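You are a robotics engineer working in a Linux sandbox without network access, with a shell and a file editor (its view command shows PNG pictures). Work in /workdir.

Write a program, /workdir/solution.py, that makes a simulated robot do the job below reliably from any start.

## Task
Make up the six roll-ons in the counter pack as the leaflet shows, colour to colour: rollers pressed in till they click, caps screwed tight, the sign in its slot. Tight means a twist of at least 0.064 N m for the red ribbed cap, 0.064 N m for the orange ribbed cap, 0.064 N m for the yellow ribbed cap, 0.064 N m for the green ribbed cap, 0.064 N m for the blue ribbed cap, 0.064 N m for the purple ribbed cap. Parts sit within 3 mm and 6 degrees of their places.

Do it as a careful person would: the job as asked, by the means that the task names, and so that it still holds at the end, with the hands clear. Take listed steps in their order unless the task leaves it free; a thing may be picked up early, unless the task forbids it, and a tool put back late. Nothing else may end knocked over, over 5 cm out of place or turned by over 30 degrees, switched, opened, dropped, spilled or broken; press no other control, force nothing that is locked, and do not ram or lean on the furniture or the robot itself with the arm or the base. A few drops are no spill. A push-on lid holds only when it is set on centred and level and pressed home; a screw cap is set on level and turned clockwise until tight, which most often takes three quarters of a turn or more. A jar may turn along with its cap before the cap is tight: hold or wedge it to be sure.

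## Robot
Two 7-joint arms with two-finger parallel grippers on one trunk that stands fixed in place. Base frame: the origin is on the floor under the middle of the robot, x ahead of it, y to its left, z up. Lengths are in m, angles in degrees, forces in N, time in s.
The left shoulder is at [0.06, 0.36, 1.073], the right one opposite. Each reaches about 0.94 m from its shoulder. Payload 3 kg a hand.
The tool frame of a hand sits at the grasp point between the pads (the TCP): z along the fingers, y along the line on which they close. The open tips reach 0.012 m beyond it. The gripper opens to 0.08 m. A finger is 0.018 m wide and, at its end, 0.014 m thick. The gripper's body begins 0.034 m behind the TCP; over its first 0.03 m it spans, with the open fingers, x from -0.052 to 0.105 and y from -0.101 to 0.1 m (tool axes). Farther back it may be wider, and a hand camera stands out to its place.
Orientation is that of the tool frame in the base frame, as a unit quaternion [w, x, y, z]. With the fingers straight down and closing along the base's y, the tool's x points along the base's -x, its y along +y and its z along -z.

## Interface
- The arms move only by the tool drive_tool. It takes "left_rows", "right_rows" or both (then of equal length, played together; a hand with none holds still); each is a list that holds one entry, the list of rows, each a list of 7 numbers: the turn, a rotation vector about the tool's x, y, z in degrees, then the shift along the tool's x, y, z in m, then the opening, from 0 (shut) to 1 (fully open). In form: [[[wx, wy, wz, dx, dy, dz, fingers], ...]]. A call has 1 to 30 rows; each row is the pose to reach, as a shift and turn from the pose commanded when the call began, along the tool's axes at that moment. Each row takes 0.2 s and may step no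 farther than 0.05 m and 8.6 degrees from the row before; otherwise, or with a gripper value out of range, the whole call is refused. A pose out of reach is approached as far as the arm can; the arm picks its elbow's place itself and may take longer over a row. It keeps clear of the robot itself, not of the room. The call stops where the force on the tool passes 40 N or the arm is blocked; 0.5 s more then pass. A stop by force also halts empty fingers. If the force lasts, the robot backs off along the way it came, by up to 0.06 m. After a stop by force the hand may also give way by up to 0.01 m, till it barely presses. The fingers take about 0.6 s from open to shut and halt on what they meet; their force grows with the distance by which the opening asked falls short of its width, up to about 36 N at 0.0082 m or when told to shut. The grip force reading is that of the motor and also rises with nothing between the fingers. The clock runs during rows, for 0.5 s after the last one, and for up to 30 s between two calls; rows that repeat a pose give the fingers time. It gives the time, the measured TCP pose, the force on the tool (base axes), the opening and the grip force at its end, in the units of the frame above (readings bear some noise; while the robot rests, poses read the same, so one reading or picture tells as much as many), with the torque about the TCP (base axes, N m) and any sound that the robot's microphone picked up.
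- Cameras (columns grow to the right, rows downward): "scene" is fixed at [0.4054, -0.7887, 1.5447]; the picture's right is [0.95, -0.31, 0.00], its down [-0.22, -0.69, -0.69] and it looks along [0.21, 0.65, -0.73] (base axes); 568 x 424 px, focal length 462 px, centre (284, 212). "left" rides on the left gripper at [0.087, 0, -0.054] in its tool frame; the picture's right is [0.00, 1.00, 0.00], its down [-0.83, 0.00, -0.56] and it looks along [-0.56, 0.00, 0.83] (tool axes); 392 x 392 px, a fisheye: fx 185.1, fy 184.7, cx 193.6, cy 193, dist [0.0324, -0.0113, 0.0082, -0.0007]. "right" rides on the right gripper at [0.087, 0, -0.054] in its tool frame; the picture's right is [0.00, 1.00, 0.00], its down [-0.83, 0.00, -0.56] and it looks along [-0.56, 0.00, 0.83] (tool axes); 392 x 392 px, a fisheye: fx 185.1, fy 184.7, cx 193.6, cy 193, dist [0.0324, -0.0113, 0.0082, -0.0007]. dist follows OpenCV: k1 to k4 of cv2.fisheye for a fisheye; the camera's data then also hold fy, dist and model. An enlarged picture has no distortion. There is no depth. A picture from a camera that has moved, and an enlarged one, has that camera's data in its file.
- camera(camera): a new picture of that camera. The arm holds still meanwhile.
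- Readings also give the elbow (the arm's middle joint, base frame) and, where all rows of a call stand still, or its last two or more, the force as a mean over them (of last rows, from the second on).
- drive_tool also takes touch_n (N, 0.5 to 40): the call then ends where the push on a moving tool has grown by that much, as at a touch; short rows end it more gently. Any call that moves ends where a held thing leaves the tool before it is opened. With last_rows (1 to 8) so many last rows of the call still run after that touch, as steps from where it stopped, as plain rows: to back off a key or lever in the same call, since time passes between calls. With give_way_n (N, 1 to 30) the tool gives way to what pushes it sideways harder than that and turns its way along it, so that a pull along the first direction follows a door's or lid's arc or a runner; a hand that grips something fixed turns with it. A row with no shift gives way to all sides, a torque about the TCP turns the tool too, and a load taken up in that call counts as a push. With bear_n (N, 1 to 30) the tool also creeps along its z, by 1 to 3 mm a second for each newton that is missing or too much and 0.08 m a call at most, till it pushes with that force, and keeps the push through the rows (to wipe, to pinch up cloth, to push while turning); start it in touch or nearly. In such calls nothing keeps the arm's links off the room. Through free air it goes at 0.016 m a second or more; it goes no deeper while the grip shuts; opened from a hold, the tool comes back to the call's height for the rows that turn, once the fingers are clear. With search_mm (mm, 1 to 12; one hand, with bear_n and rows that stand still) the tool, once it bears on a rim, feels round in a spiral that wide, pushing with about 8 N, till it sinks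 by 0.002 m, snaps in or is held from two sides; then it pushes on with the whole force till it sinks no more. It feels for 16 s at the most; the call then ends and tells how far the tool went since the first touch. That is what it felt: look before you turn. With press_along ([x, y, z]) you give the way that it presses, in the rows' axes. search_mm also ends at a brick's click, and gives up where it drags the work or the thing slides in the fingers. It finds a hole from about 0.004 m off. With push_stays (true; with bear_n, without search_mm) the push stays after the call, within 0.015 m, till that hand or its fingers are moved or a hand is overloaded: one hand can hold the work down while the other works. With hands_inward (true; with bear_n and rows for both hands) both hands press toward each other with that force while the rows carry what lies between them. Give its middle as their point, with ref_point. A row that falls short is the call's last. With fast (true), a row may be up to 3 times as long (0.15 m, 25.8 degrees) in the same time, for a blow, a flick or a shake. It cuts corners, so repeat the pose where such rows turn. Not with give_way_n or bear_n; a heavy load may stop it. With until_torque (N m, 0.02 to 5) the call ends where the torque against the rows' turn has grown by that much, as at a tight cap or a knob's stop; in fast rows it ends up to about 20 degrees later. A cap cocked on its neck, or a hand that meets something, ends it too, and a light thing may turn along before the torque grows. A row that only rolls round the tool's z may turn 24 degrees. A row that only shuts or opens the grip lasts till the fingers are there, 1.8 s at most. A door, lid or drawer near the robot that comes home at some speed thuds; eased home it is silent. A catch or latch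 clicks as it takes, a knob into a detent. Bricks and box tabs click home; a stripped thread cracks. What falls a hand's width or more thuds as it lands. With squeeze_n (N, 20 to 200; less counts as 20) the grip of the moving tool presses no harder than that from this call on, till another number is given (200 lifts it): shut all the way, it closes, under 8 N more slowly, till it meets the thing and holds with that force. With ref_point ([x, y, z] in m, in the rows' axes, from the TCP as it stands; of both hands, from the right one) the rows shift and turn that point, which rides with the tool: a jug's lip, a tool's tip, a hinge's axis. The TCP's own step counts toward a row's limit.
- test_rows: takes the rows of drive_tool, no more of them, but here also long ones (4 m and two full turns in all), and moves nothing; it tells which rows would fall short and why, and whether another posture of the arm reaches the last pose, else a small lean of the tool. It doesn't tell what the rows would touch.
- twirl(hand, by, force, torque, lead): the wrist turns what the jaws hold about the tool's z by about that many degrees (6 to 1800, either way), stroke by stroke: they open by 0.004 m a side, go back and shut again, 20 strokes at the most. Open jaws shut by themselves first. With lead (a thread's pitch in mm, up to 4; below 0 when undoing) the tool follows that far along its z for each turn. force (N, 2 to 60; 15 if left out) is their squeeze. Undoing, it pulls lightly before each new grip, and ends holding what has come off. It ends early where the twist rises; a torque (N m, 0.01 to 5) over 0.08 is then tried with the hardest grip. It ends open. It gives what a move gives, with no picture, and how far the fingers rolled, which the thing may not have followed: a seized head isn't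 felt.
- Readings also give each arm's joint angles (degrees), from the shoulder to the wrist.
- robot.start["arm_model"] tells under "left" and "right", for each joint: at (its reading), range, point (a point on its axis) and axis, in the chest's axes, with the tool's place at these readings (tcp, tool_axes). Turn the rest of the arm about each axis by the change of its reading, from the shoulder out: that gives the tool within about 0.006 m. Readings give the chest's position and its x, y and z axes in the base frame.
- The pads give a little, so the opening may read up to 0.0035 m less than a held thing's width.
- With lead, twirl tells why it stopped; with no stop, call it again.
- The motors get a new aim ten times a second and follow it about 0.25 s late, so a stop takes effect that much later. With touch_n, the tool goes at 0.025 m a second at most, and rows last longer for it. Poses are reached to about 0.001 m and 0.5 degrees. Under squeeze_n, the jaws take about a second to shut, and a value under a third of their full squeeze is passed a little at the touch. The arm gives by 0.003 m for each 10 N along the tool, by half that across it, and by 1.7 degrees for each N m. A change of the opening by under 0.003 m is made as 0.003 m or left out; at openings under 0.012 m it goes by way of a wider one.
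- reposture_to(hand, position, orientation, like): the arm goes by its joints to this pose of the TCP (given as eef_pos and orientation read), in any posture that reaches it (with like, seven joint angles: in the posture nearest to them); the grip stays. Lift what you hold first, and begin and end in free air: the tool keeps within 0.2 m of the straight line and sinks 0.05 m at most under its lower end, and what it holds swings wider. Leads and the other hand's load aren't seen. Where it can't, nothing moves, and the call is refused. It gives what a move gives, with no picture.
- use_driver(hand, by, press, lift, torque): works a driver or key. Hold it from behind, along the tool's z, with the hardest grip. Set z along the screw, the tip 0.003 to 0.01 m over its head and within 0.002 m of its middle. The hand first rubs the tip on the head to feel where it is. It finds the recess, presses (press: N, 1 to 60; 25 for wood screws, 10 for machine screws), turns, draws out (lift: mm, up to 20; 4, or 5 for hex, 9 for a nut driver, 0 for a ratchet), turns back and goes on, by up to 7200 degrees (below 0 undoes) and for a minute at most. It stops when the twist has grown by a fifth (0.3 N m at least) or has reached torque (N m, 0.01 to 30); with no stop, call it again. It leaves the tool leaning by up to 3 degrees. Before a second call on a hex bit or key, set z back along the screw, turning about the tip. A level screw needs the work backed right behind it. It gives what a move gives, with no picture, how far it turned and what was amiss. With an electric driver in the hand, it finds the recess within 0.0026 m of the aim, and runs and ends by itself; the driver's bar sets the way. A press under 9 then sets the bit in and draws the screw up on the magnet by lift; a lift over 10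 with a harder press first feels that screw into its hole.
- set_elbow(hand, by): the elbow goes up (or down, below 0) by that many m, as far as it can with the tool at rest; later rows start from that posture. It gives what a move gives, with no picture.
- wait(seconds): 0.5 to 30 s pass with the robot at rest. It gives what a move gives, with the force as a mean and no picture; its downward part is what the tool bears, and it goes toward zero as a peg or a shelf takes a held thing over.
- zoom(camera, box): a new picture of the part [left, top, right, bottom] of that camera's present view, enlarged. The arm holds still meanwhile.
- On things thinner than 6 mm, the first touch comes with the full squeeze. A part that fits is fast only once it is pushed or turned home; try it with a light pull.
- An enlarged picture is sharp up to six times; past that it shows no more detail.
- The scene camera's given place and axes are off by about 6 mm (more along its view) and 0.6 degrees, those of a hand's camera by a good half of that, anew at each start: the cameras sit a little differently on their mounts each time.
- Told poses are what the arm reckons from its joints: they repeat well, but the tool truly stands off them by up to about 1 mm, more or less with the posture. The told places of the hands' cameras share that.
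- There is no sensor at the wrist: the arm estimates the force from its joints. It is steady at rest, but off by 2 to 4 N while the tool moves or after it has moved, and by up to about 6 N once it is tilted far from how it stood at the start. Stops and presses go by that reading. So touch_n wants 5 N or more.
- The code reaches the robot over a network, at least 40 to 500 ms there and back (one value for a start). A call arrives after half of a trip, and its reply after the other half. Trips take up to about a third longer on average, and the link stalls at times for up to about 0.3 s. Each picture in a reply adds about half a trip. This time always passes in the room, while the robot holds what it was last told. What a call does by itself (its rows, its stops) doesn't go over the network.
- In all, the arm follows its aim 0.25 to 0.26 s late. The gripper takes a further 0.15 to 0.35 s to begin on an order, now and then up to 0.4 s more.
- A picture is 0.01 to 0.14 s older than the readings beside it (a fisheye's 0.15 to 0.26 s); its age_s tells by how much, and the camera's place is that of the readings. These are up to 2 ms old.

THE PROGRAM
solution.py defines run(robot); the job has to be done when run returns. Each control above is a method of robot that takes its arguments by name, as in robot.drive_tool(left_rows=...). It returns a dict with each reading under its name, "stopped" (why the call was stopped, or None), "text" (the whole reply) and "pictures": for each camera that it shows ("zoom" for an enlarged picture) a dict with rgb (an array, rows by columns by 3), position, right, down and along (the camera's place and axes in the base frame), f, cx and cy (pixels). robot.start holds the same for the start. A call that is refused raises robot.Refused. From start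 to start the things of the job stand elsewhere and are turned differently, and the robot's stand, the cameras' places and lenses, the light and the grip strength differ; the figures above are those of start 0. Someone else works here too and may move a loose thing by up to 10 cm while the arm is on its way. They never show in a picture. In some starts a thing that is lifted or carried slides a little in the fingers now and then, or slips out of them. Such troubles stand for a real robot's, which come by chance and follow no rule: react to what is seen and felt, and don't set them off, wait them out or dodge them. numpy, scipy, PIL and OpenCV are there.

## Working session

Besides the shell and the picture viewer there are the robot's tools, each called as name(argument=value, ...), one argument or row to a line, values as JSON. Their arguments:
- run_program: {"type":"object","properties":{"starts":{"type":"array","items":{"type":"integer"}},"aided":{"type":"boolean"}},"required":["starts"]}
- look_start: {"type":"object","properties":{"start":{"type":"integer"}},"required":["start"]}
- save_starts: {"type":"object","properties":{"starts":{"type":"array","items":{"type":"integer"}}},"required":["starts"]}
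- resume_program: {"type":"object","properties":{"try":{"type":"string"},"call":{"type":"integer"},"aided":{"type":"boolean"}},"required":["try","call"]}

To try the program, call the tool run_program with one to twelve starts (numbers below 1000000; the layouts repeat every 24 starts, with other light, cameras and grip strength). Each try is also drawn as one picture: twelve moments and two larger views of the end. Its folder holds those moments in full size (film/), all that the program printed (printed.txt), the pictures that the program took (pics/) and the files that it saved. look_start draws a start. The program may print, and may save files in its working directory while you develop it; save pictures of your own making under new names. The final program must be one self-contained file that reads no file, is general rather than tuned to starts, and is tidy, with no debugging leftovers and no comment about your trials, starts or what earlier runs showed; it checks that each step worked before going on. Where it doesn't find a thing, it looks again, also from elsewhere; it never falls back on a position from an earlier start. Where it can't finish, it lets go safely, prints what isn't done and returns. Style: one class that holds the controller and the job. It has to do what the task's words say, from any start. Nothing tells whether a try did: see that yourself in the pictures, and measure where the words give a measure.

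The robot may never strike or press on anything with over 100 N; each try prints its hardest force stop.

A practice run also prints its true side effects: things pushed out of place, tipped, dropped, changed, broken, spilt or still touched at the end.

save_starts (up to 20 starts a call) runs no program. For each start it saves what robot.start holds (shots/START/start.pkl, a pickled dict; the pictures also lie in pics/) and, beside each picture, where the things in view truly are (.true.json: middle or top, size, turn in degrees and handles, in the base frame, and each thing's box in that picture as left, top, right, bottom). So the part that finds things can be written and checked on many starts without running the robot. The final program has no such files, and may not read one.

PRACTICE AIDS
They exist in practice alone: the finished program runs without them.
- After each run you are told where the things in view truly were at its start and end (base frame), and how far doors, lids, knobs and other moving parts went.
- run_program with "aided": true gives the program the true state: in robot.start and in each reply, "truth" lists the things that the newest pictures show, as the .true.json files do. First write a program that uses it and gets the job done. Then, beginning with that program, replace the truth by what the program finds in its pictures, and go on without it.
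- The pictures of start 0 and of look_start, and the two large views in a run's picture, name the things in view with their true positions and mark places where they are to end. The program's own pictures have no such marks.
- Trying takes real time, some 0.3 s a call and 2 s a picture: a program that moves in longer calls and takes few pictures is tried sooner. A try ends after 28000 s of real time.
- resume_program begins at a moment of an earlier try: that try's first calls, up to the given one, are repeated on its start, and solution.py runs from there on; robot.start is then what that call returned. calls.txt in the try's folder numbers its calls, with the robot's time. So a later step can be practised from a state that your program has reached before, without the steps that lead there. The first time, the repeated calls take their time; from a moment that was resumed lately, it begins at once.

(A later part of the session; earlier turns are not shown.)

```bash
cd /workdir && cat src/1_head.py
```

```text
"""Makes up six roll-ons in a counter pack: bottles, roller plugs, screw caps, sign."""
from functools import partial
from itertools import islice, permutations, product
from types import SimpleNamespace as Record

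import cv2
import numpy as np
from scipy.ndimage import map_coordinates, percentile_filter
from scipy.optimize import least_squares, minimize
from scipy.spatial import KDTree
from scipy.spatial.transform import Rotation

MM = 0.001
UP = np.array([0.0, 0.0, 1.0])
SIDE = {"left": 1, "right": -1}
OTHER = {"left": "right", "right": "left"}
TABLE = 0.74

# Picture labels. The six colours come first, in the order of the pack's holes.
COLOURS = ("red", "orange", "yellow", "green", "blue", "purple")
HUE_LIMITS = (8, 36, 80, 180, 245, 315)
WHITE, BLACK, GREY, CLOTH, UNSEEN = range(6, 11)
CREAM = np.array([1.0, 0.96, 0.86])

# The pack, in its own frame: the origin is the middle of its top.
PACK_TOP = 0.77
PACK_HALF = np.array([95, 62, 15]) * MM
HOLES = np.array([[x, y, 0] for y in (14, -36) for x in (-62, 0, 62)]) * MM
RING_RADIUS = 18.3 * MM
SLOT, SLOT_DEPTH = np.array([0, 49, 0]) * MM, 0.02
SIGN_HALF = np.array([75, 1.5, 57.5]) * MM
SIGN_DOTS = np.array([[19.6 * (i - 2.5), 0, -4.2] for i in range(6)]) * MM

# Trays and what is fixed on them (x of the middle, half sizes, height of the top), in the tray's frame.
TRAY_HALF, TRAY_FLOOR, TRAY_RIM = np.array([140, 130]) * MM, 0.746, 0.750
FITTINGS = {"left": [(0.014, 0.017, 0.095, 0.766), (-0.051, 0.017, 0.095, 0.766), (0.095, 0.012, 0.085, 0.762)],
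            "right": [(-0.018, 0.012, 0.085, 0.758), (-0.070, 0.012, 0.085, 0.758)]}
LEAFLET_HALF, LEAFLET_SLOPE = 0.215, 55

# Round parts: (height, radius) in mm from the middle, upward as they are assembled.
PROFILES = {
    "bottle": [(-32, 9.6), (18.5, 9.9), (21.5, 7.1), (32, 7.0)],
    "plug": [(-10.4, 4.3), (-9.6, 5), (-2.1, 5), (-2, 7.2), (6.5, 7.2), (8.5, 5.2), (10.2, 2.5)],
    "cap": [(-14, 10.5), (13.2, 10.5), (14, 9.8)],
}

SEAT = {"bottle": 0.778, "plug": 0.8125, "cap": 0.814}  # Height of the middle in the finished pack.
GRIP_ABOVE = {"bottle": (0.014, 0.019), "plug": (0.0105,), "cap": (0.015,)}  # TCP from the middle, upright.
GRIP_BELOW = {"bottle": 0.012, "plug": 0.012, "cap": 0.008}  # The same crosswise, to hand over.
PROUD = {"bottle": 0, "plug": 0.0015, "cap": 0.006}  # Height above the seat at which a part first rests.
ENTRY = {"bottle": 0.024, "plug": 0.007, "cap": 0.018}  # Its way down to there from the mouth that it enters.
TOP = {"bottle": 0.81, "plug": 0.823, "cap": 0.8285}
ABOVE_PARTS = 0.8555  # Height of the TCP at which the fingertips are clear of a loose cap.
TWIST_GRIP, SIGN_SLANT, ROCKING = 0.008, 12, 7
LONGEST_WIPE = 0.07  # The fingertips slip a little on the pack while they draw it along.
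OPENINGS = {"bottle": {"direct": (17, 22), "hand over": (17, 22), "fetch": (11, 70)},  # What a good grip reads, in mm.
            "plug": {"direct": (11.5, 15), "hand over": (7, 10), "fetch": (6, 25)},
            "cap": {"direct": (18, 22), "hand over": (18, 22), "fetch": (16, 37)}}

# The arms.
SHOULDER = np.array([0.06, 0.36, 1.073])
ARM_LENGTH, WRIST_BEHIND, WRIST_ASIDE, WRIST_RADIUS, WRIST_RANGE = 0.719, 0.207, 0.088, 0.075, 148
EASY_REACH, UPRIGHT_REACH = 0.77, 0.793  # From the shoulder, with the fingers straight down.
FULL_OPENING, PRESS_WIDTH, FINGERTIP, STROKE = 0.08, 0.072, 0.012, 270
HAND_SWEEP = 0.12  # The room that a hand needs around a cap to turn it.
GIVE = 0.52 * MM  # How far the commanded pose lies beyond the true one for each newton of a press.

# Plan views of the table: corner, cell size and number of cells.
PLAN_CORNER, CELL, PLAN_SIZE = np.array([0.44, -0.74]), 2 * MM, (330, 760)
LEVER = 0.1  # Fits count an angle as the arc it makes at this radius.
SIGN_PLAY = np.vstack([np.eye(6)[[0, 1, 5]], [0, -SIGN_HALF[2] / LEVER, 0, 1, 0, 0]])  # It slides, turns and leans.

CAMERA_PLACE, CAMERA_TILT = np.array([0.0866, 0, -0.0537]), 34.2
CAMERA_AXES = Rotation.from_euler("zy", [90, -CAMERA_TILT], degrees=True).as_matrix()

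# Places for the left hand; the right one's are mirrored.
PARK, PARK_JOINTS = np.array([0.45, 0.45, 1.08]), [-13, -20, 0, 140, 0, 55, -58]
SURVEY_EYES = np.array([[0.55, 0.33, 1.15], [0.70, 0.12, 1.15], [0.90, 0.30, 1.15], [0.79, 0.55, 1.15]])
SURVEY_AIM = np.array([0.74, 0.33, 0.75])
SURVEY_TILES = np.array([[x, y, 0.75] for y in (0.10, 0.33, 0.56) for x in (0.61, 0.84)])
SHOWING = np.array([0.6, 0.15, 1.0])  # Where it shows the sign to the other hand's camera.


def altered(record, **changes):
    return Record(**{**vars(record), **changes})


def unit(v):
    return v / np.linalg.norm(v, axis=-1, keepdims=True)


def turn(axis, degrees):
    """Matrix of a turn about the axis 'x', 'y' or 'z'."""
    return Rotation.from_euler(axis, degrees, degrees=True).as_matrix()


def tool_axes(yaw, pitch=0, roll=0):
    """Fingers down, camera looking along the yaw; a positive pitch lowers the camera."""
    return turn("z", yaw) @ np.diag([-1.0, 1, -1]) @ turn("y", -pitch) @ turn("x", roll)


def frame_about(axis):
    """Right-handed axes whose third is the given one."""
    first = unit(np.cross(np.eye(3)[np.argmin(abs(axis))], axis))
    return np.column_stack([first, np.cross(axis, first), axis])


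def circle(count):
    angle = np.arange(count) * 2 * np.pi / count
    return np.column_stack([np.cos(angle), np.sin(angle), np.zeros(count)])


def lattice(*ranges):
    return np.stack(np.meshgrid(*ranges, indexing="ij"), -1).reshape(-1, len(ranges))


def signed_distance(mask):
    """Distance in pixels from the mask's edge, negative inside."""
    mask = mask.astype(np.uint8)
    outside, inside = (cv2.distanceTransform(m, cv2.DIST_L2, 5) for m in (1 - mask, mask))
    return np.clip(np.where(mask, 0.5 - inside, outside - 0.5), -1e3, 1e3)


def make_shape(profile, step=0.1):
    """A body of revolution: its distance table, points on its skin and points within."""
    height, radius = np.array(profile, float).T
    along, across = np.mgrid[-45:45:step, 0:25:step]
    solid = (along >= height[0]) & (along <= height[-1]) & (across <= np.interp(along, height, radius))
    rings = np.union1d(height, np.linspace(height[0], height[-1], 12))
    on_skin = [circle(24) * np.interp(h, height, radius) + h * UP for h in rings]
    within = [circle(5) * (np.interp(h, height, radius) - 2) + h * UP
              for h in np.linspace(height[0] + 2, height[-1] - 3, 6)]
    return Record(table=signed_distance(solid) * step * MM, step=step * MM, half=-height[0] * MM,
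                  radius=radius.max() * MM, skin=np.vstack(on_skin) * MM, core=np.vstack(within) * MM)


SHAPES = {kind: make_shape(profile) for kind, profile in PROFILES.items()}


def part_distance(part, points):
    """Signed distance of points from a round part."""
    shape, offset = SHAPES[part.kind], points - part.centre
    along = offset @ part.axis
    across = np.sqrt(np.maximum((offset ** 2).sum(-1) - along ** 2, 0))
    row, column = np.clip(along, -0.044, 0.044), np.minimum(across, 0.024)
    near = shape.table[np.rint((row + 0.045) / shape.step).astype(int), np.rint(column / shape.step).astype(int)]
    return near + np.hypot(along - row, across - column)


def skin(part):
    return SHAPES[part.kind].skin @ frame_about(part.axis).T + part.centre


def core(part):
    return SHAPES[part.kind].core @ frame_about(part.axis).T + part.centre


def outline(part, eye):
    """Points of a round part that lie on its silhouette as seen from the eye."""
    points = skin(part)
    steps = np.array([1, 2, 3.5, 5, 8, 12, 17, 24, 33]) * MM
    rays = points[:, None] + np.r_[-steps, steps][:, None] * unit(points - eye)[:, None]
    return points[part_distance(part, rays).min(1) > -0.15 * MM]


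def project(shot, points):
    """Pixel (column, row) and depth of points."""
    seen = (points - shot.eye) @ shot.axes
    depth = np.maximum(seen[..., 2], 0.005)
    return shot.centre + shot.f * seen[..., :2] / depth[..., None], depth


def on_level(shot, pixels, height):
    """Where the rays through these pixels meet a level plane."""
    rays = np.c_[(pixels - shot.centre) / shot.f, np.ones(len(pixels))] @ shot.axes.T
    return shot.eye + rays * (height - shot.eye[2]) / np.minimum(rays[:, 2:], -1e-3)


def lookup(shot, image, points, outside):
    """The image's value at each point."""
    pixel = np.floor(project(shot, points)[0]).astype(int)
    within = ((pixel >= 2) & (pixel < len(image) - 2)).all(-1)
    pixel[~within] = 0
    values = image[pixel[..., 1], pixel[..., 0]]
    values[~within] = outside
    return values


def classify(rgb, white, scale):
    """Label of each pixel, given the camera's white and the picture's pixels per metre."""
    smooth = cv2.GaussianBlur(rgb.astype(np.float32), (0, 0), 0.8) / white.astype(np.float32)
    hue, saturation, value = cv2.split(cv2.cvtColor(smooth, cv2.COLOR_RGB2HSV))
    red, green, blue = cv2.split(smooth)
    cloth = 2 * green - red - blue > 0.17 * value
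    vivid = (saturation > 0.4) & (saturation * value > 0.1)
    ground = cv2.resize(np.where(cloth, 0.62 * value, value), (20, 20), interpolation=cv2.INTER_AREA)
    ground = percentile_filter(ground, 45, size=int(np.clip(0.09 * scale * 20 / len(rgb), 5, 19)))
    bright = value / (cv2.resize(cv2.GaussianBlur(ground, (0, 0), 1), value.shape) + 0.01)
    window = np.ones((2 * int(min(5 * MM * scale, 25)) + 1,) * 2)
    peak = cv2.dilate(np.where(cloth | vivid, 0, bright), window)
    glaring = cv2.dilate(cv2.blur(rgb.max(2), (3, 3)), window) > 235
    pale = (peak > np.where(glaring, 1.25, 1.6)) & (bright > np.maximum(0.58 * peak, 0.7 + 0.3 * peak))
    labels = np.select([vivid, cloth, pale, bright < 0.72],
                       [np.digitize(hue, HUE_LIMITS) % 6, CLOTH, WHITE, BLACK], GREY)
    return labels.astype(np.uint8)


def disc(radius):
    return cv2.getStructuringElement(cv2.MORPH_ELLIPSE, (2 * int(radius) + 1,) * 2)


def filled(mask):
    contours = cv2.findContours(mask.astype(np.uint8), cv2.RETR_EXTERNAL, cv2.CHAIN_APPROX_SIMPLE)[0]
    return cv2.drawContours(np.zeros(mask.shape, np.uint8), [c for c in contours if cv2.contourArea(c) > 20], -1, 1, -1)


def patches(shot, label):
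    """The patches that bear a label, each out to where its colour is half way to that of its background."""
    span = np.clip(1.5 * MM * shot.scale, 3, 8)
    own = (shot.labels == label).astype(np.uint8)
    whole = filled(cv2.morphologyEx(own, cv2.MORPH_CLOSE, disc(1 if label == WHITE else span)))
    near, rgb = cv2.dilate(whole, disc(span)), shot.rgb.astype(np.float32)

    def mean_colour(mask):
        total = cv2.GaussianBlur(np.dstack([rgb * mask[..., None], mask]), (0, 0), span)
        return total[..., :3] / (total[..., 3:] + 1e-6)

    outside = mean_colour(1 - near)
    contrast = mean_colour(own) - outside
    share = ((rgb - outside) * contrast).sum(-1) / ((contrast ** 2).sum(-1) + 1)
    fringe = (near > 0) & (share > (0.33 if label == WHITE else 0.5)) & (shot.labels != UNSEEN)
    return filled(cv2.morphologyEx(fringe | cv2.erode(whole, disc(1)), cv2.MORPH_OPEN, disc(1)))


def edge_gap(shot, label, points):
    """How far (m) points seem to lie outside the patches that bear a label."""
    if label not in shot.gaps:
        shot.gaps[label] = cv2.GaussianBlur(signed_distance(patches(shot, label)), (0, 0), 0.8)
    pixel, depth = project(shot, points)
    return map_coordinates(shot.gaps[label], pixel.T[::-1] - 0.5, order=1, mode="nearest") * depth / shot.f


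def settle(residuals, start, tolerance):
    """Robust least squares; the parameters are scaled like metres."""
    return least_squares(residuals, start, loss="cauchy", f_scale=tolerance, x_scale=MM,
                         xtol=1e-4, ftol=1e-4, max_nfev=12).x


def hand_boxes(width):
    """The hand as boxes in its tool frame: (middles, half sizes, axes); the fingers come first."""
    y = width / MM / 2
    rows = [(0, side * (y + a), z, *half, 0) for a, z, half in
            ((7, 2.5, (9, 7, 9.5)), (14.5, -11, (9.5, 5.5, 4)), (18, -24.5, (10.5, 7.5, 9.5))) for side in (1, -1)]
    rows += [(0, 0, -42, 20.5, 102, 8, 0), (0, 0, -60, 24.5, 102, 10, 0), (0, 0, -89, 32, 102, 19, 0),
             (-40.5, 0, -62.5, 11.5, 16, 17.5, 0), (92.5, 0, -64.5, 12.5, 13, 12.5, -34),
             (58, 0, -82, 30, 5, 5, -20), (0, 0, -160, 48, 95, 52, 0)]
    rows = np.array(rows, float)
    return rows[:, :3] * MM, rows[:, 3:6] * MM, turn("y", rows[:, 6])


def hand_corners(width):
    middles, halves, axes = hand_boxes(width)
    return middles[:, None] + (lattice(*[(-1, 1)] * 3) * halves[:, None]) @ axes.transpose(0, 2, 1)


def develop(shot, mount, white):
    """Gives a picture its corrected camera and its labels, with the hand blanked out."""
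    shot.eye, shot.axes = remounted(shot, mount).eye, remounted(shot, mount).axes
    shot.labels, shot.gaps = classify(shot.rgb, white, shot.scale), {}
    blank = np.zeros_like(shot.labels)
    for corners in hand_corners(shot.width)[:7]:
        pixels = project(shot, corners @ shot.tool.axes.T + shot.tool.place)[0]
        cv2.fillConvexPoly(blank, cv2.convexHull(np.rint(pixels).astype(np.int32)), 1)
    span = 2 * int(0.008 * shot.f) + 1
    shot.labels[cv2.dilate(blank, np.ones((span, span))) > 0] = UNSEEN


def remounted(shot, mount):
    """The shot's camera, moved from its told place by a shift and a small turn."""
    return altered(shot, eye=shot.told_eye + shot.told_axes @ mount[:3],
                   axes=shot.told_axes @ Rotation.from_rotvec(mount[3:] / LEVER).as_matrix())


def plan_view(shots, height):
    """For each cell of a level plane, the share of the pictures that show each label there."""
    counts = np.zeros((PLAN_SIZE[0] * PLAN_SIZE[1], UNSEEN + 1), np.float32)
    for shot in shots:
        lens = np.array([[shot.f, 0, shot.centre[0] - 0.5], [0, shot.f, shot.centre[1] - 0.5], [0, 0, 1]])
        plane = np.column_stack([(0, CELL, 0), (CELL, 0, 0), np.r_[PLAN_CORNER, height] - shot.eye])
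        labels = cv2.warpPerspective(shot.labels, lens @ shot.axes.T @ plane, PLAN_SIZE[::-1], borderValue=UNSEEN,
                                     flags=cv2.INTER_NEAREST | cv2.WARP_INVERSE_MAP).ravel()
        seen = np.flatnonzero(labels != UNSEEN)
        counts[seen, labels[seen]] += 1
    return (counts / np.maximum(counts.sum(1, keepdims=True), 2)).reshape(*PLAN_SIZE, -1)


def match(plan, points, layers, xs, ys, yaws):
    """The pose (x, y, yaw) at which points meet the highest values in their layers of a plan."""
    for _ in range(3):
        middles, peak = lattice(xs, ys), (-np.inf,)
        for yaw in yaws:
            cells = np.rint((middles[:, None] + (points @ turn("z", yaw).T)[:, :2] - PLAN_CORNER) / CELL).astype(int)
            cells = np.clip(cells, 0, np.array(PLAN_SIZE) - 1)
            scores = plan[cells[..., 0], cells[..., 1], layers].mean(1)
            peak = max(peak, (scores.max(), *middles[scores.argmax()], yaw))
        xs, ys, yaws = (middle + (old[1] - old[0]) * np.arange(-1, 1.1, 1 / 3)
                        for middle, old in zip(peak[1:], (xs, ys, yaws)))
    return peak[0], np.array(peak[1:])


def level_pose(x, y, yaw, height):
    return Record(place=np.array([x, y, height]), axes=turn("z", yaw), yaw=yaw)


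def placed(pose, points):
    return points @ pose.axes.T + pose.place


def local(pose, points):
    return (points - pose.place) @ pose.axes


def ring_rims(pack):
    return placed(pack, HOLES[:, None] + RING_RADIUS * circle(24))


def fit_pack(pack, shots, parts, mount=None):
    """Fits the pack's pose to its rings, and the camera's mount too if one is given.

    Returns the pose, the mount and, for each picture, the share of the rims that fit.
    """
    def gaps(x):
        pose = level_pose(x[0], x[1], np.degrees(x[2] / LEVER), PACK_TOP + (0 if mount is None else x[3]))
        views = shots if mount is None else [remounted(shot, x[4:]) for shot in shots]
        return pose, views, np.array([[edge_gap(view, colour, rim) for colour, rim in enumerate(ring_rims(pose))]
                                      for view in views]).reshape(len(shots), -1)

    x = np.r_[pack.place[:2], np.radians(pack.yaw) * LEVER, [] if mount is None else np.r_[0, mount]]
    for tolerance in (4, 1, 0.3):
        pose, views, _ = gaps(x)
        rims = ring_rims(pose).reshape(-1, 3)
        seen = np.array([in_view(view, rims) & unhidden(view.eye, rims, parts) for view in views])
        x = settle(lambda x: (gaps(x)[2] * seen).ravel(), x, tolerance * MM)
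    pose, _, misfit = gaps(x)
    return pose, x[4:], ((abs(misfit) < 0.8 * MM) & seen).sum(1) / np.maximum(seen.sum(1), 30)


def find_pack(shots):
    rings = (HOLES[:, None] + 0.015 * circle(8)).reshape(-1, 3)
    plan = cv2.GaussianBlur(plan_view(shots, PACK_TOP)[..., :6].copy(), (0, 0), 1.5)
    score, pose = match(plan, rings, np.repeat(range(6), 8), np.arange(0.52, 0.95, 0.008),
                        np.arange(-0.35, 0.5, 0.008), np.arange(-180, 180, 8))
    return level_pose(*pose, PACK_TOP) if score > 0.15 else None
```

```bash
cd /workdir && sed -n 1,480p src/4_job.py
```

```text
class Job:
    """The controller and the job. A step that has not worked raises RuntimeError, and run() recovers."""

    def __init__(self, robot):
        self.robot, self.readings = robot, dict(robot.start)
        self.lens = {hand: robot.start["pictures"][hand] for hand in SIDE}
        self.aim = {hand: self.pose(hand) for hand in SIDE}
        self.width = dict.fromkeys(SIDE, FULL_OPENING)
        self.held = dict.fromkeys(SIDE)
        self.mount = {hand: np.zeros(6) for hand in SIDE}
        self.white = {hand: np.full(3, 190.0) for hand in SIDE}
        self.calibrated_at, self.room = None, None
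        self.failures = []  # The poses of the grasps that have failed.
        self.tray_homes = {}  # Where the trays stood that were slid aside.
        self.done, self.fast = [], []  # (kind, hole) of the parts put in, and of those known to be home
        self.sign_in = False
        self.steps_left = 120

    # Moving

    def pose(self, hand):
        w, x, y, z = self.readings[f"{hand}_orientation"]
        return Record(place=np.array(self.readings[f"{hand}_eef_pos"]),
                      axes=Rotation.from_quat([x, y, z, w]).as_matrix())

    def opening(self, hand):
        return self.readings[f"{hand}_opening"]

    def drive(self, hand, poses, **options):
        """Plays poses as rows. Returns the reply to the last call."""
        for first in range(0, len(poses), 30):
            start, chunk = self.aim[hand], poses[first:first + 30]
            rows = [[*Rotation.from_matrix(start.axes.T @ pose.axes).as_rotvec(degrees=True),
                     *local(start, pose.place), self.width[hand] / FULL_OPENING] for pose in chunk]
            reply = self.robot.drive_tool(**{f"{hand}_rows": [np.round(rows, 6).tolist()]}, **options)
            self.readings.update(reply)
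            astray = reply["stopped"] or "out of reach" in reply["text"]
            self.aim[hand] = self.pose(hand) if astray or "bear_n" in options else chunk[-1]
            if astray:
                break
        for side, held in self.held.items():
            if held and self.opening(side) < held.grip / 2:
                self.held[side] = None
                raise RuntimeError(f"the {held.kind} slipped out of the fingers")
        return reply

    def go(self, hand, goal, step=0.04, linger=0):
        """Moves straight through free air; with linger, stays that many rows for the arm to come to rest."""
        reply = self.drive(hand, route(hand, self.aim[hand], goal, step) + [goal] * linger)
        if linger:
            self.aim[hand] = self.pose(hand)
        if reply["stopped"] or np.linalg.norm(self.pose(hand).place - goal.place) > 0.02:
            raise RuntimeError(f"the {hand} hand did not get there ({reply['stopped'] or 'out of reach'})")

    def arrive(self, hand, goal, step=0.02):
        """Moves, comes to rest and takes out what error is left."""
        for _ in range(3):
            self.go(hand, goal, step, linger=6)
            pose = self.pose(hand)
            error, twist = np.linalg.norm(pose.place - goal.place), abs(pose.axes - goal.axes).max()
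            if error < 0.25 * MM and twist < 0.004:
                return
        if error > 2 * MM:
            raise RuntimeError(f"the {hand} hand did not settle")

    def touch(self, hand, goal, force=7, step=3 * MM):
        """Moves slowly until something is felt. Returns how far short of the goal the hand is."""
        self.drive(hand, route(hand, self.aim[hand], goal, step), touch_n=force)
        return np.linalg.norm(self.pose(hand).place - goal.place)

    def bear(self, hand, force, still, poses=(), **options):
        """Presses along the fingers, at rest for some rows and then through the poses, and eases off again.

        Returns the reply to the press.
        """
        reply = self.drive(hand, [self.aim[hand]] * still + list(poses), bear_n=force, **options)
        if not reply["stopped"]:
            fingers = self.aim[hand].axes[:, 2]
            push = min(-fingers @ self.readings[f"{hand}_force"], force)
            self.drive(hand, [shifted(self.aim[hand], -GIVE * max(push, 0) * fingers)] * 5)
            self.aim[hand] = self.pose(hand)
        return reply

    def grip(self, hand, width):
        self.width[hand] = min(width, FULL_OPENING)
        self.drive(hand, [self.aim[hand]])
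        return self.opening(hand)

    def rise(self, hand, height):
        if height > self.aim[hand].place[2] + MM:
            self.go(hand, at_least(self.aim[hand], height), 0.025)

    def cruise_height(self, hand, goal):
        """The least height that the hand must keep for it and its load to clear everything on the way."""
        start, held, points = self.aim[hand], self.held[hand], obstacles(self.room)
        tree = KDTree(points)

        def is_clear(pose):
            if headroom(self.room, pose, FULL_OPENING) < 0.02 or clearance(hand, pose, FULL_OPENING, points) < 0.015:
                return False
            load = load_points(pose, held)
            return not len(load) or (load[:, 2].min() > TRAY_RIM + 0.012 and tree.query(load)[0].min() > 0.012)

        for height in np.arange(0.785, 1.05, 0.015):
            first, last = at_least(start, height), at_least(goal, height)
            if all(map(is_clear, [first] + route(hand, first, last, 0.02))):
                break
        return height

    def travel(self, hand, goal, width=None, linger=0):
        """Goes up, across and down to a goal, and sets the opening on the way."""
        height = self.cruise_height(hand, goal)
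        self.rise(hand, height)
        self.width[hand] = self.width[hand] if width is None else width
        if height > goal.place[2]:
            self.go(hand, at_least(goal, height))
        self.go(hand, goal, 0.025 if height > goal.place[2] else 0.04, linger)

    def park(self, hand):
        """Takes an empty hand off the table and gives its arm the usual posture."""
        goal = Record(place=PARK * [1, SIDE[hand], 1], axes=tool_axes(-45 * SIDE[hand]))
        if np.linalg.norm(self.aim[hand].place - goal.place) > 0.03:
            self.rise(hand, 0.97)
            self.drive(hand, route(hand, self.aim[hand], goal, 0.048))
        if self.wound_up(hand, 25) or np.linalg.norm(self.aim[hand].place - goal.place) > 0.03:
            x, y, z, w = Rotation.from_matrix(goal.axes).as_quat()
            self.readings.update(self.robot.reposture_to(hand=hand, position=goal.place.tolist(),
                                                         orientation=[w, x, y, z], like=PARK_JOINTS))
            self.aim[hand] = self.pose(hand)

    def wound_up(self, hand, degrees):
        """Whether the upper arm has turned that far about itself."""
        return abs(self.readings[f"{hand}_joint angles"][2]) > degrees

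    def take_turn(self, hand):
        """Clears the table of the other arm."""
        self.park(OTHER[hand])
        if self.wound_up(hand, 70) and not self.held[hand]:
            self.park(hand)

    # Looking

    def look(self, hand, point, half):
        """An enlarged picture of what lies within half a width of a point."""
        tool, lens = self.pose(hand), self.lens[hand]
        ray = (local(tool, point) - CAMERA_PLACE) @ CAMERA_AXES
        aside = np.hypot(*ray[:2]) + 1e-9
        middle = [lens["cx"], lens["cy"]] + lens["f"] * np.arctan2(aside, ray[2]) * ray[:2] / aside
        span = lens["f"] * half / np.linalg.norm(ray)
        box = np.clip(np.r_[middle - span, middle + span], 0, len(lens["rgb"]))
        picture = self.robot.zoom(camera=hand, box=np.rint(box).astype(int).tolist())["pictures"]["zoom"]
        axes = Rotation.from_matrix(np.column_stack([picture[name] for name in ("right", "down", "along")])).as_matrix()
        shot = Record(hand=hand, rgb=np.asarray(picture["rgb"]), told_eye=np.array(picture["position"]), told_axes=axes,
                      f=picture["f"], centre=np.array([picture["cx"], picture["cy"]]), tool=tool,
                      scale=picture["f"] / np.linalg.norm(ray), width=self.opening(hand))
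        develop(shot, self.mount[hand], self.white[hand])
        return shot

    def in_pack(self):
        return [seated(self.room.pack, kind, hole) for kind, hole in self.done]

    def survey(self):
        """Looks over the whole table with both hands and finds everything on it."""
        shots, eyes = [], SURVEY_EYES + np.random.default_rng(self.steps_left).uniform(-0.015, 0.015, (4, 3))
        for hand, side in SIDE.items():
            self.take_turn(hand)
            self.rise(hand, 1.0)
            self.width[hand] = FULL_OPENING
            for eye in eyes:
                self.go(hand, camera_pose(eye * [1, side, 1], SURVEY_AIM * [1, side, 1]), linger=8)
                shots += [self.look(hand, tile * [1, side, 1], 0.145) for tile in SURVEY_TILES]
        pack = find_pack(shots)
        if pack is None:
            raise RuntimeError("the pack was not found")
        if self.calibrated_at is None or (not self.done and np.linalg.norm(pack.place - self.calibrated_at) > 0.02):
            pack = self.calibrate(pack, shots)
        room, near = find_furniture(shots), showing(shots, pack.place)
        room.done, room.failures, room.pack = self.done, self.failures, pack
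        for _ in range(2):
            room.pack = fit_pack(room.pack, near, [seated(room.pack, *entry) for entry in self.done])[0]
        upright = slotted_sign(room.pack) if self.sign_in else upright_sign(room.trays["left"])
        room.sign = find_sign(showing(shots, upright.place), upright)
        if room.sign is None:
            room.sign, self.sign_in = find_fallen_sign(shots), False
        for hole in range(6):
            if not is_capped(near, room, hole):
                self.forget("cap", hole)
        wanted = [(kind, None if kind == "plug" else hole) for kind in SHAPES for hole in range(6)
                  if (kind, hole) not in self.done]
        room.parts = find_loose(shots, room, wanted)
        self.room = room

    def forget(self, kind, hole):
        """Notes that a part is not in its place, nor anything above it."""
        for entries in (self.done, self.fast):
            entries[:] = [entry for entry in entries if entry[1] != hole or SEAT[entry[0]] < SEAT[kind]]

    def calibrate(self, pack, survey):
        """Finds each camera's white and its true place on the hand from views of the pack."""
        room = find_furniture(survey)
        room.pack, room.done, room.parts = pack, [], []
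        room.sign = upright_sign(room.trays["left"])
        self.room = room
        for hand in ("right", "left"):
            self.take_turn(hand)
            views = list(viewpoints(hand, pack.place, (0.18, 0.22, 0.27, 0.33), (10, 34, 55), obstacles(room)))
            shots = []
            for view in sorted(spread_out(views, 8), key=lambda view: attitude(hand, view.pose)[1]):
                self.travel(hand, view.pose, linger=8)
                shots.append(self.look(hand, pack.place, 0.11))
            blank = placed(pack, lattice([-0.031, 0.031], [-0.04, -0.01, 0.02], [0]))
            tones = np.vstack([lookup(shot, shot.rgb.astype(float), blank, np.nan) for shot in shots])
            self.white[hand] = np.nanmedian(tones, 0) / CREAM
            afar = [shot for shot in survey if shot.hand == hand]
            for shot in shots + afar:
                develop(shot, self.mount[hand], self.white[hand])
            pack, mount, quality = fit_pack(pack, shots + showing(afar, pack.place), [], self.mount[hand])
            if np.sort(quality[:len(shots)])[1] < 0.5:
                raise RuntimeError("the views of the pack disagree")
            self.mount[hand] = mount
            for shot in afar:
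                develop(shot, mount, self.white[hand])
        self.calibrated_at = pack.place
        return level_pose(*pack.place[:2], pack.yaw, PACK_TOP)

    def sight_pack(self, hand, above):
        """Goes to a pose above the pack and corrects the pack's pose. Returns whether it is much the same."""
        self.travel(hand, above, linger=8)
        held, old = self.held[hand], self.room.pack
        hiding = self.in_pack() + ([in_room(self.pose(hand), held)] if held and held.kind != "sign" else [])
        pack, _, quality = fit_pack(old, [self.look(hand, old.place, 0.11)], hiding)
        if quality[0] < 0.5:
            pack = self.seek_pack(hand)
        self.room.pack = pack
        return np.linalg.norm(ring_rims(pack) - ring_rims(old), axis=-1).max() < 0.012

    def seek_pack(self, hand):
        """Finds the pack from higher up, somewhere near where it was."""
        place, shots = self.room.pack.place, []
        views = viewpoints(hand, place, (0.3, 0.36), (15, 30), obstacles(self.room))
        views = sorted(views, key=lambda view: abs(attitude(hand, view.pose)[1] - attitude(hand, self.aim[hand])[1]))
        for view in views[:8:7]:
            self.rise(hand, view.pose.place[2])
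            self.go(hand, view.pose, linger=8)
            shots.append(self.look(hand, place, 0.18))
        pack = find_pack(shots)
        if pack is not None:
            for _ in range(2):
                pack, _, quality = fit_pack(pack, shots, [seated(pack, *entry) for entry in self.done])
            if quality.max() > 0.5:
                return pack
        raise RuntimeError("the pack is not where it was")

    def hover(self, hand, pose_for):
        """Stops above the pack until it is seen where it is expected. Returns the pose for the work there."""
        for _ in range(3):
            pose = pose_for()
            if pose is None or ease(hand, pose) < 0.05:
                raise RuntimeError("the pack is out of reach")
            if self.sight_pack(hand, at_least(shifted(pose, 0.05 * UP), 0.885)):
                return pose
        raise RuntimeError("the pack keeps moving")

    def inspect(self, grasp):
        """Takes a close look at the part that is to be grasped and returns it as it is found."""
        hand, part, room, shots = grasp.hand, grasp.part, self.room, []
        self.take_turn(hand)
        for pose in view_pair(hand, part, room, grasp.pose):
            self.travel(hand, pose, FULL_OPENING, linger=8)
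            shots.append(self.look(hand, part.centre, SHAPES[part.kind].half + 0.035))
        if not shots:
            raise RuntimeError(f"there is no view of the {part.kind}")
        others = [other for other in room.parts if other is not part]
        found = [fit for fit in find_parts(part.kind, part.colour, shots, room)
                 if fit.quality > 0.4 and all(part_distance(other, fit.centre) > 0 for other in others)]
        if not found:
            raise RuntimeError(f"the {part.kind} is not where it was")
        fit = max(found, key=lambda fit: fit.quality - 10 * np.linalg.norm(fit.centre - part.centre))
        if fit.kind == "plug":
            fit = refine_plug(fit, shots, room)
        room.parts = others + [fit]
        return fit

    # Handling

    def pick(self, grasp):
        """Takes a part. Returns the way that it is held: "fetch" if the grip is not the one that was meant."""
        hand, part = grasp.hand, grasp.part
        self.take_turn(hand)
        above = shifted(grasp.pose, max(skin(part)[:, 2].max() + 0.025 - grasp.pose.place[2], 0.03) * UP)
        self.travel(hand, above, grasp.width)
        self.arrive(hand, above)
        shot = self.look(hand, part.centre, SHAPES[part.kind].half + 0.015)
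        marks, sign = core(part), self.room.sign
        if in_view(shot, marks, sign).mean() > 0.6 and coverage([shot], label_of(part), marks, sign) < 0.3:
            raise RuntimeError(f"the {part.kind} has moved")
        if self.touch(hand, grasp.pose, 8) > 4 * MM:
            raise RuntimeError(f"the fingers met something beside the {part.kind}")
        self.room.parts = [other for other in self.room.parts if other is not part]
        self.close_on(hand, grasp.held, *OPENINGS[part.kind]["fetch"])
        self.rise(hand, above.place[2])
        self.leave_edge(hand)
        least, most = OPENINGS[part.kind][grasp.way]
        return grasp.way if least * MM < self.opening(hand) < most * MM else "fetch"

    def leave_edge(self, hand):
        """Takes a load away from the table's edge while it is still low, if the way is free."""
        start = self.aim[hand]
        goal = shifted(start, [self.room.front + 0.14 - start.place[0], 0, 0])
        if goal.place[0] > start.place[0] + 0.02 and ease(hand, goal) > 0.2:
            goal = at_least(goal, self.cruise_height(hand, goal))
            if goal.place[2] < start.place[2] + 0.025 and ease(hand, goal) > 0.2:
                self.travel(hand, goal)

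    def attempt(self, step, grasp):
        """Does a step of a grasp. If it fails, other grasps are preferred from then on."""
        try:
            return step(grasp)
        except RuntimeError:
            self.failures.append(grasp.pose)
            raise

    def close_on(self, hand, held, least, most):
        """Shuts the fingers on a thing and checks its width."""
        width = self.width[hand]
        opening = self.grip(hand, 0)
        if not least * MM < opening < most * MM:
            self.grip(hand, width)
            raise RuntimeError(f"the grip on the {held.kind} reads {opening / MM:.1f} mm")
        self.held[hand] = altered(held, grip=opening)

    def release(self, hand, gap=5 * MM, rock=False):
        """Opens the fingers by a gap on each side. A cap that is seen to cling to one of them is gripped anew."""
        held, self.held[hand], width = self.held[hand], None, self.opening(hand) + 2 * gap
        for tries_left in (3, 2, 1, 0):
            self.grip(hand, width)
            self.drive(hand, [self.aim[hand]] * 2 + (self.rocking(hand) if rock else []) + [self.aim[hand]] * 2)
            if not (tries_left and held and held.kind == "cap" and self.clings(hand, held, gap)):
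                return
            self.grip(hand, 0)

    def rocking(self, hand):
        """Poses that rock the open hand both ways, where there is room: that pries off a part that clings."""
        middle, width, points, poses = self.aim[hand], self.width[hand], obstacles(self.room), []
        for angle in (ROCKING, -ROCKING):
            pose = Record(place=middle.place, axes=middle.axes @ turn("x", angle))
            if min(headroom(self.room, pose, width), clearance(hand, pose, width, points, hollow=True)) > MM:
                poses += [pose, pose, pose, middle]
        return poses

    def withdraw(self, hand, height):
        """Rises from a part that was let go, and shuts the fingers to be sure that it has not come along."""
        down = self.aim[hand]
        for _ in range(4):
            self.rise(hand, height)
            if self.grip(hand, 0) < 3 * MM:
                return
            self.touch(hand, down)
            self.release(hand, rock=True)
        raise RuntimeError("a part clings to a finger")

    def clings(self, hand, held, gap):
        """Whether a part has followed one of the fingers as they opened."""
        pose = self.pose(hand)
        part = in_room(pose, held)
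        places = core(part) + np.array([0, -gap, gap])[:, None, None] * pose.axes[:, 1]
        free, *aside = coverage([self.look(hand, part.centre, 0.03)], label_of(part), places, None)
        return max(aside) > free + 0.03

    def hand_over(self, giver):
        """The other hand takes the held part by its top."""
        taker, held, poses = OTHER[giver], self.held[giver], meeting(self.room)
        aside = {hand: np.array([0, 0.11 * side, 0]) for hand, side in SIDE.items()}
        self.travel(giver, shifted(poses[giver], aside[giver]))
        self.travel(taker, shifted(poses[taker], aside[taker]), 2 * SHAPES[held.kind].radius + 0.012)
        self.arrive(giver, poses[giver], 0.03)
        taken = taken_over(held)
        goal = carrying(taken, poses[taker].axes, placed(self.pose(giver), held.centre))
        ready = shifted(goal, -0.035 * goal.axes[:, 2])
        try:
            self.arrive(taker, ready, 0.03)
            if self.touch(taker, goal) > 4 * MM:
                raise RuntimeError("the hands met")
            self.close_on(taker, taken, *OPENINGS[held.kind]["direct"])
            self.release(giver)
        finally:
            leaving = giver if self.held[taker] else taker
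            back = shifted(self.aim[leaving], -0.05 * self.aim[leaving].axes[:, 2])
            self.go(leaving, back, 0.015)
            self.go(leaving, shifted(back, aside[leaving]))
            self.park(leaving)
        return taker

    def hole_for(self, part):
        if part.kind != "plug":
            return part.colour
        holes = [hole for hole in range(6) if ("plug", hole) not in self.done]
        return min(holes, key=lambda hole: placed(self.room.pack, HOLES[hole])[1], default=0)

    def set_down(self, hand):
        """Leaves the held part in the open, so that it can be taken in a better way."""
        held, room, options = self.held[hand], self.room, []
        hole = self.hole_for(held)
        self.take_turn(hand)
        for pose in islice(resting_places(hand, held, hole, self.aim[hand].place, room), 100):
            grasp = best_grasp(at_rest(in_room(pose, held), room), hole, room, fetch=False)
            options.append((grasp.merit if grasp else -99, pose))
            if options[-1][0] > 0.5:
                break
        if not options:
            raise RuntimeError(f"there is no room to set the {held.kind} down")
        pose = max(options, key=lambda option: option[0])[1]
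        self.travel(hand, shifted(pose, 0.012 * UP), linger=4)
        self.touch(hand, pose, 6)
        self.release(hand)
        self.withdraw(hand, max(pose.place[2] + 0.04, skin(in_room(pose, held))[:, 2].max() + 0.025))
        room.parts.append(at_rest(in_room(pose, held), room))

    def lay_sign_down(self):
        """Lays the held sign across the racks of the left tray."""
        held = self.held["left"]
        way = laying(self.room, held)
        if way is None:
            raise RuntimeError("there is no room to lay the sign down")
        pose = shifted(way.pose, (way.held.place - held.place)[2] * way.pose.axes[:, 2])
        self.take_turn("left")
        self.travel("left", shifted(pose, 0.02 * UP), linger=4)
        self.touch("left", pose, 6)
        self.release("left")
        self.width["left"] = FULL_OPENING
        for station in way.path[::-1]:
            self.go("left", station, 0.01)

    def free_hands(self):
        """Sets down what the hands hold and parks them."""
        for hand in sorted(SIDE, key=lambda hand: self.held[hand] is None):
            self.go(hand, self.aim[hand], linger=4)
            if self.held[hand]:
                self.lay_sign_down() if self.held[hand].kind == "sign" else self.set_down(hand)
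            self.park(hand)

    def drag(self, hold, shift, thickness):
        """Grips a loose thing where it is that thick and draws it along."""
        hand = hold.hand
        self.take_turn(hand)
        self.travel(hand, shifted(hold.pose, 0.045 * UP), hold.width, linger=4)
        if self.touch(hand, hold.pose, 8) > 4 * MM:
            raise RuntimeError("the fingers met something beside their hold")
        self.close_on(hand, Record(kind="hold"), thickness / MM - 4, thickness / MM + 3)
        self.touch(hand, shifted(self.aim[hand], shift), 15, 2 * MM)
        self.release(hand, rock=True)
        self.withdraw(hand, hold.pose.place[2] + 0.05)

    def wipe(self, hold, shift):
        """Presses the fingertips on a loose thing's top and draws it along."""
        hand = hold.hand
        self.take_turn(hand)
        self.travel(hand, hold.pose, hold.width, linger=4)
        if self.touch(hand, shifted(hold.pose, -0.013 * UP)) < MM:
            raise RuntimeError("the fingertips met nothing")
        pressing = shifted(self.pose(hand), -12 * GIVE * UP)
        self.drive(hand, route(hand, self.aim[hand], pressing, 2 * MM))
        self.touch(hand, shifted(pressing, shift), 15, 2 * MM)
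        self.rise(hand, self.aim[hand].place[2] + 0.035)

    def slide_tray(self, side, shift):
        """Draws a tray along by one of its racks, and looks where everything is then."""
        hold = tray_hold(self.room, side, shift)
        if hold is None:
            raise RuntimeError("there is no hold on the tray")
        self.tray_homes.setdefault(side, self.room.trays[side].place)
        self.drag(hold, shift, 2 * FITTINGS[side][0][1])
        self.survey()

    def return_trays(self):
        """Slides the trays back to where they stood, as far as the way is free."""
        for side, home in self.tray_homes.items():
            for _ in range(3):
```

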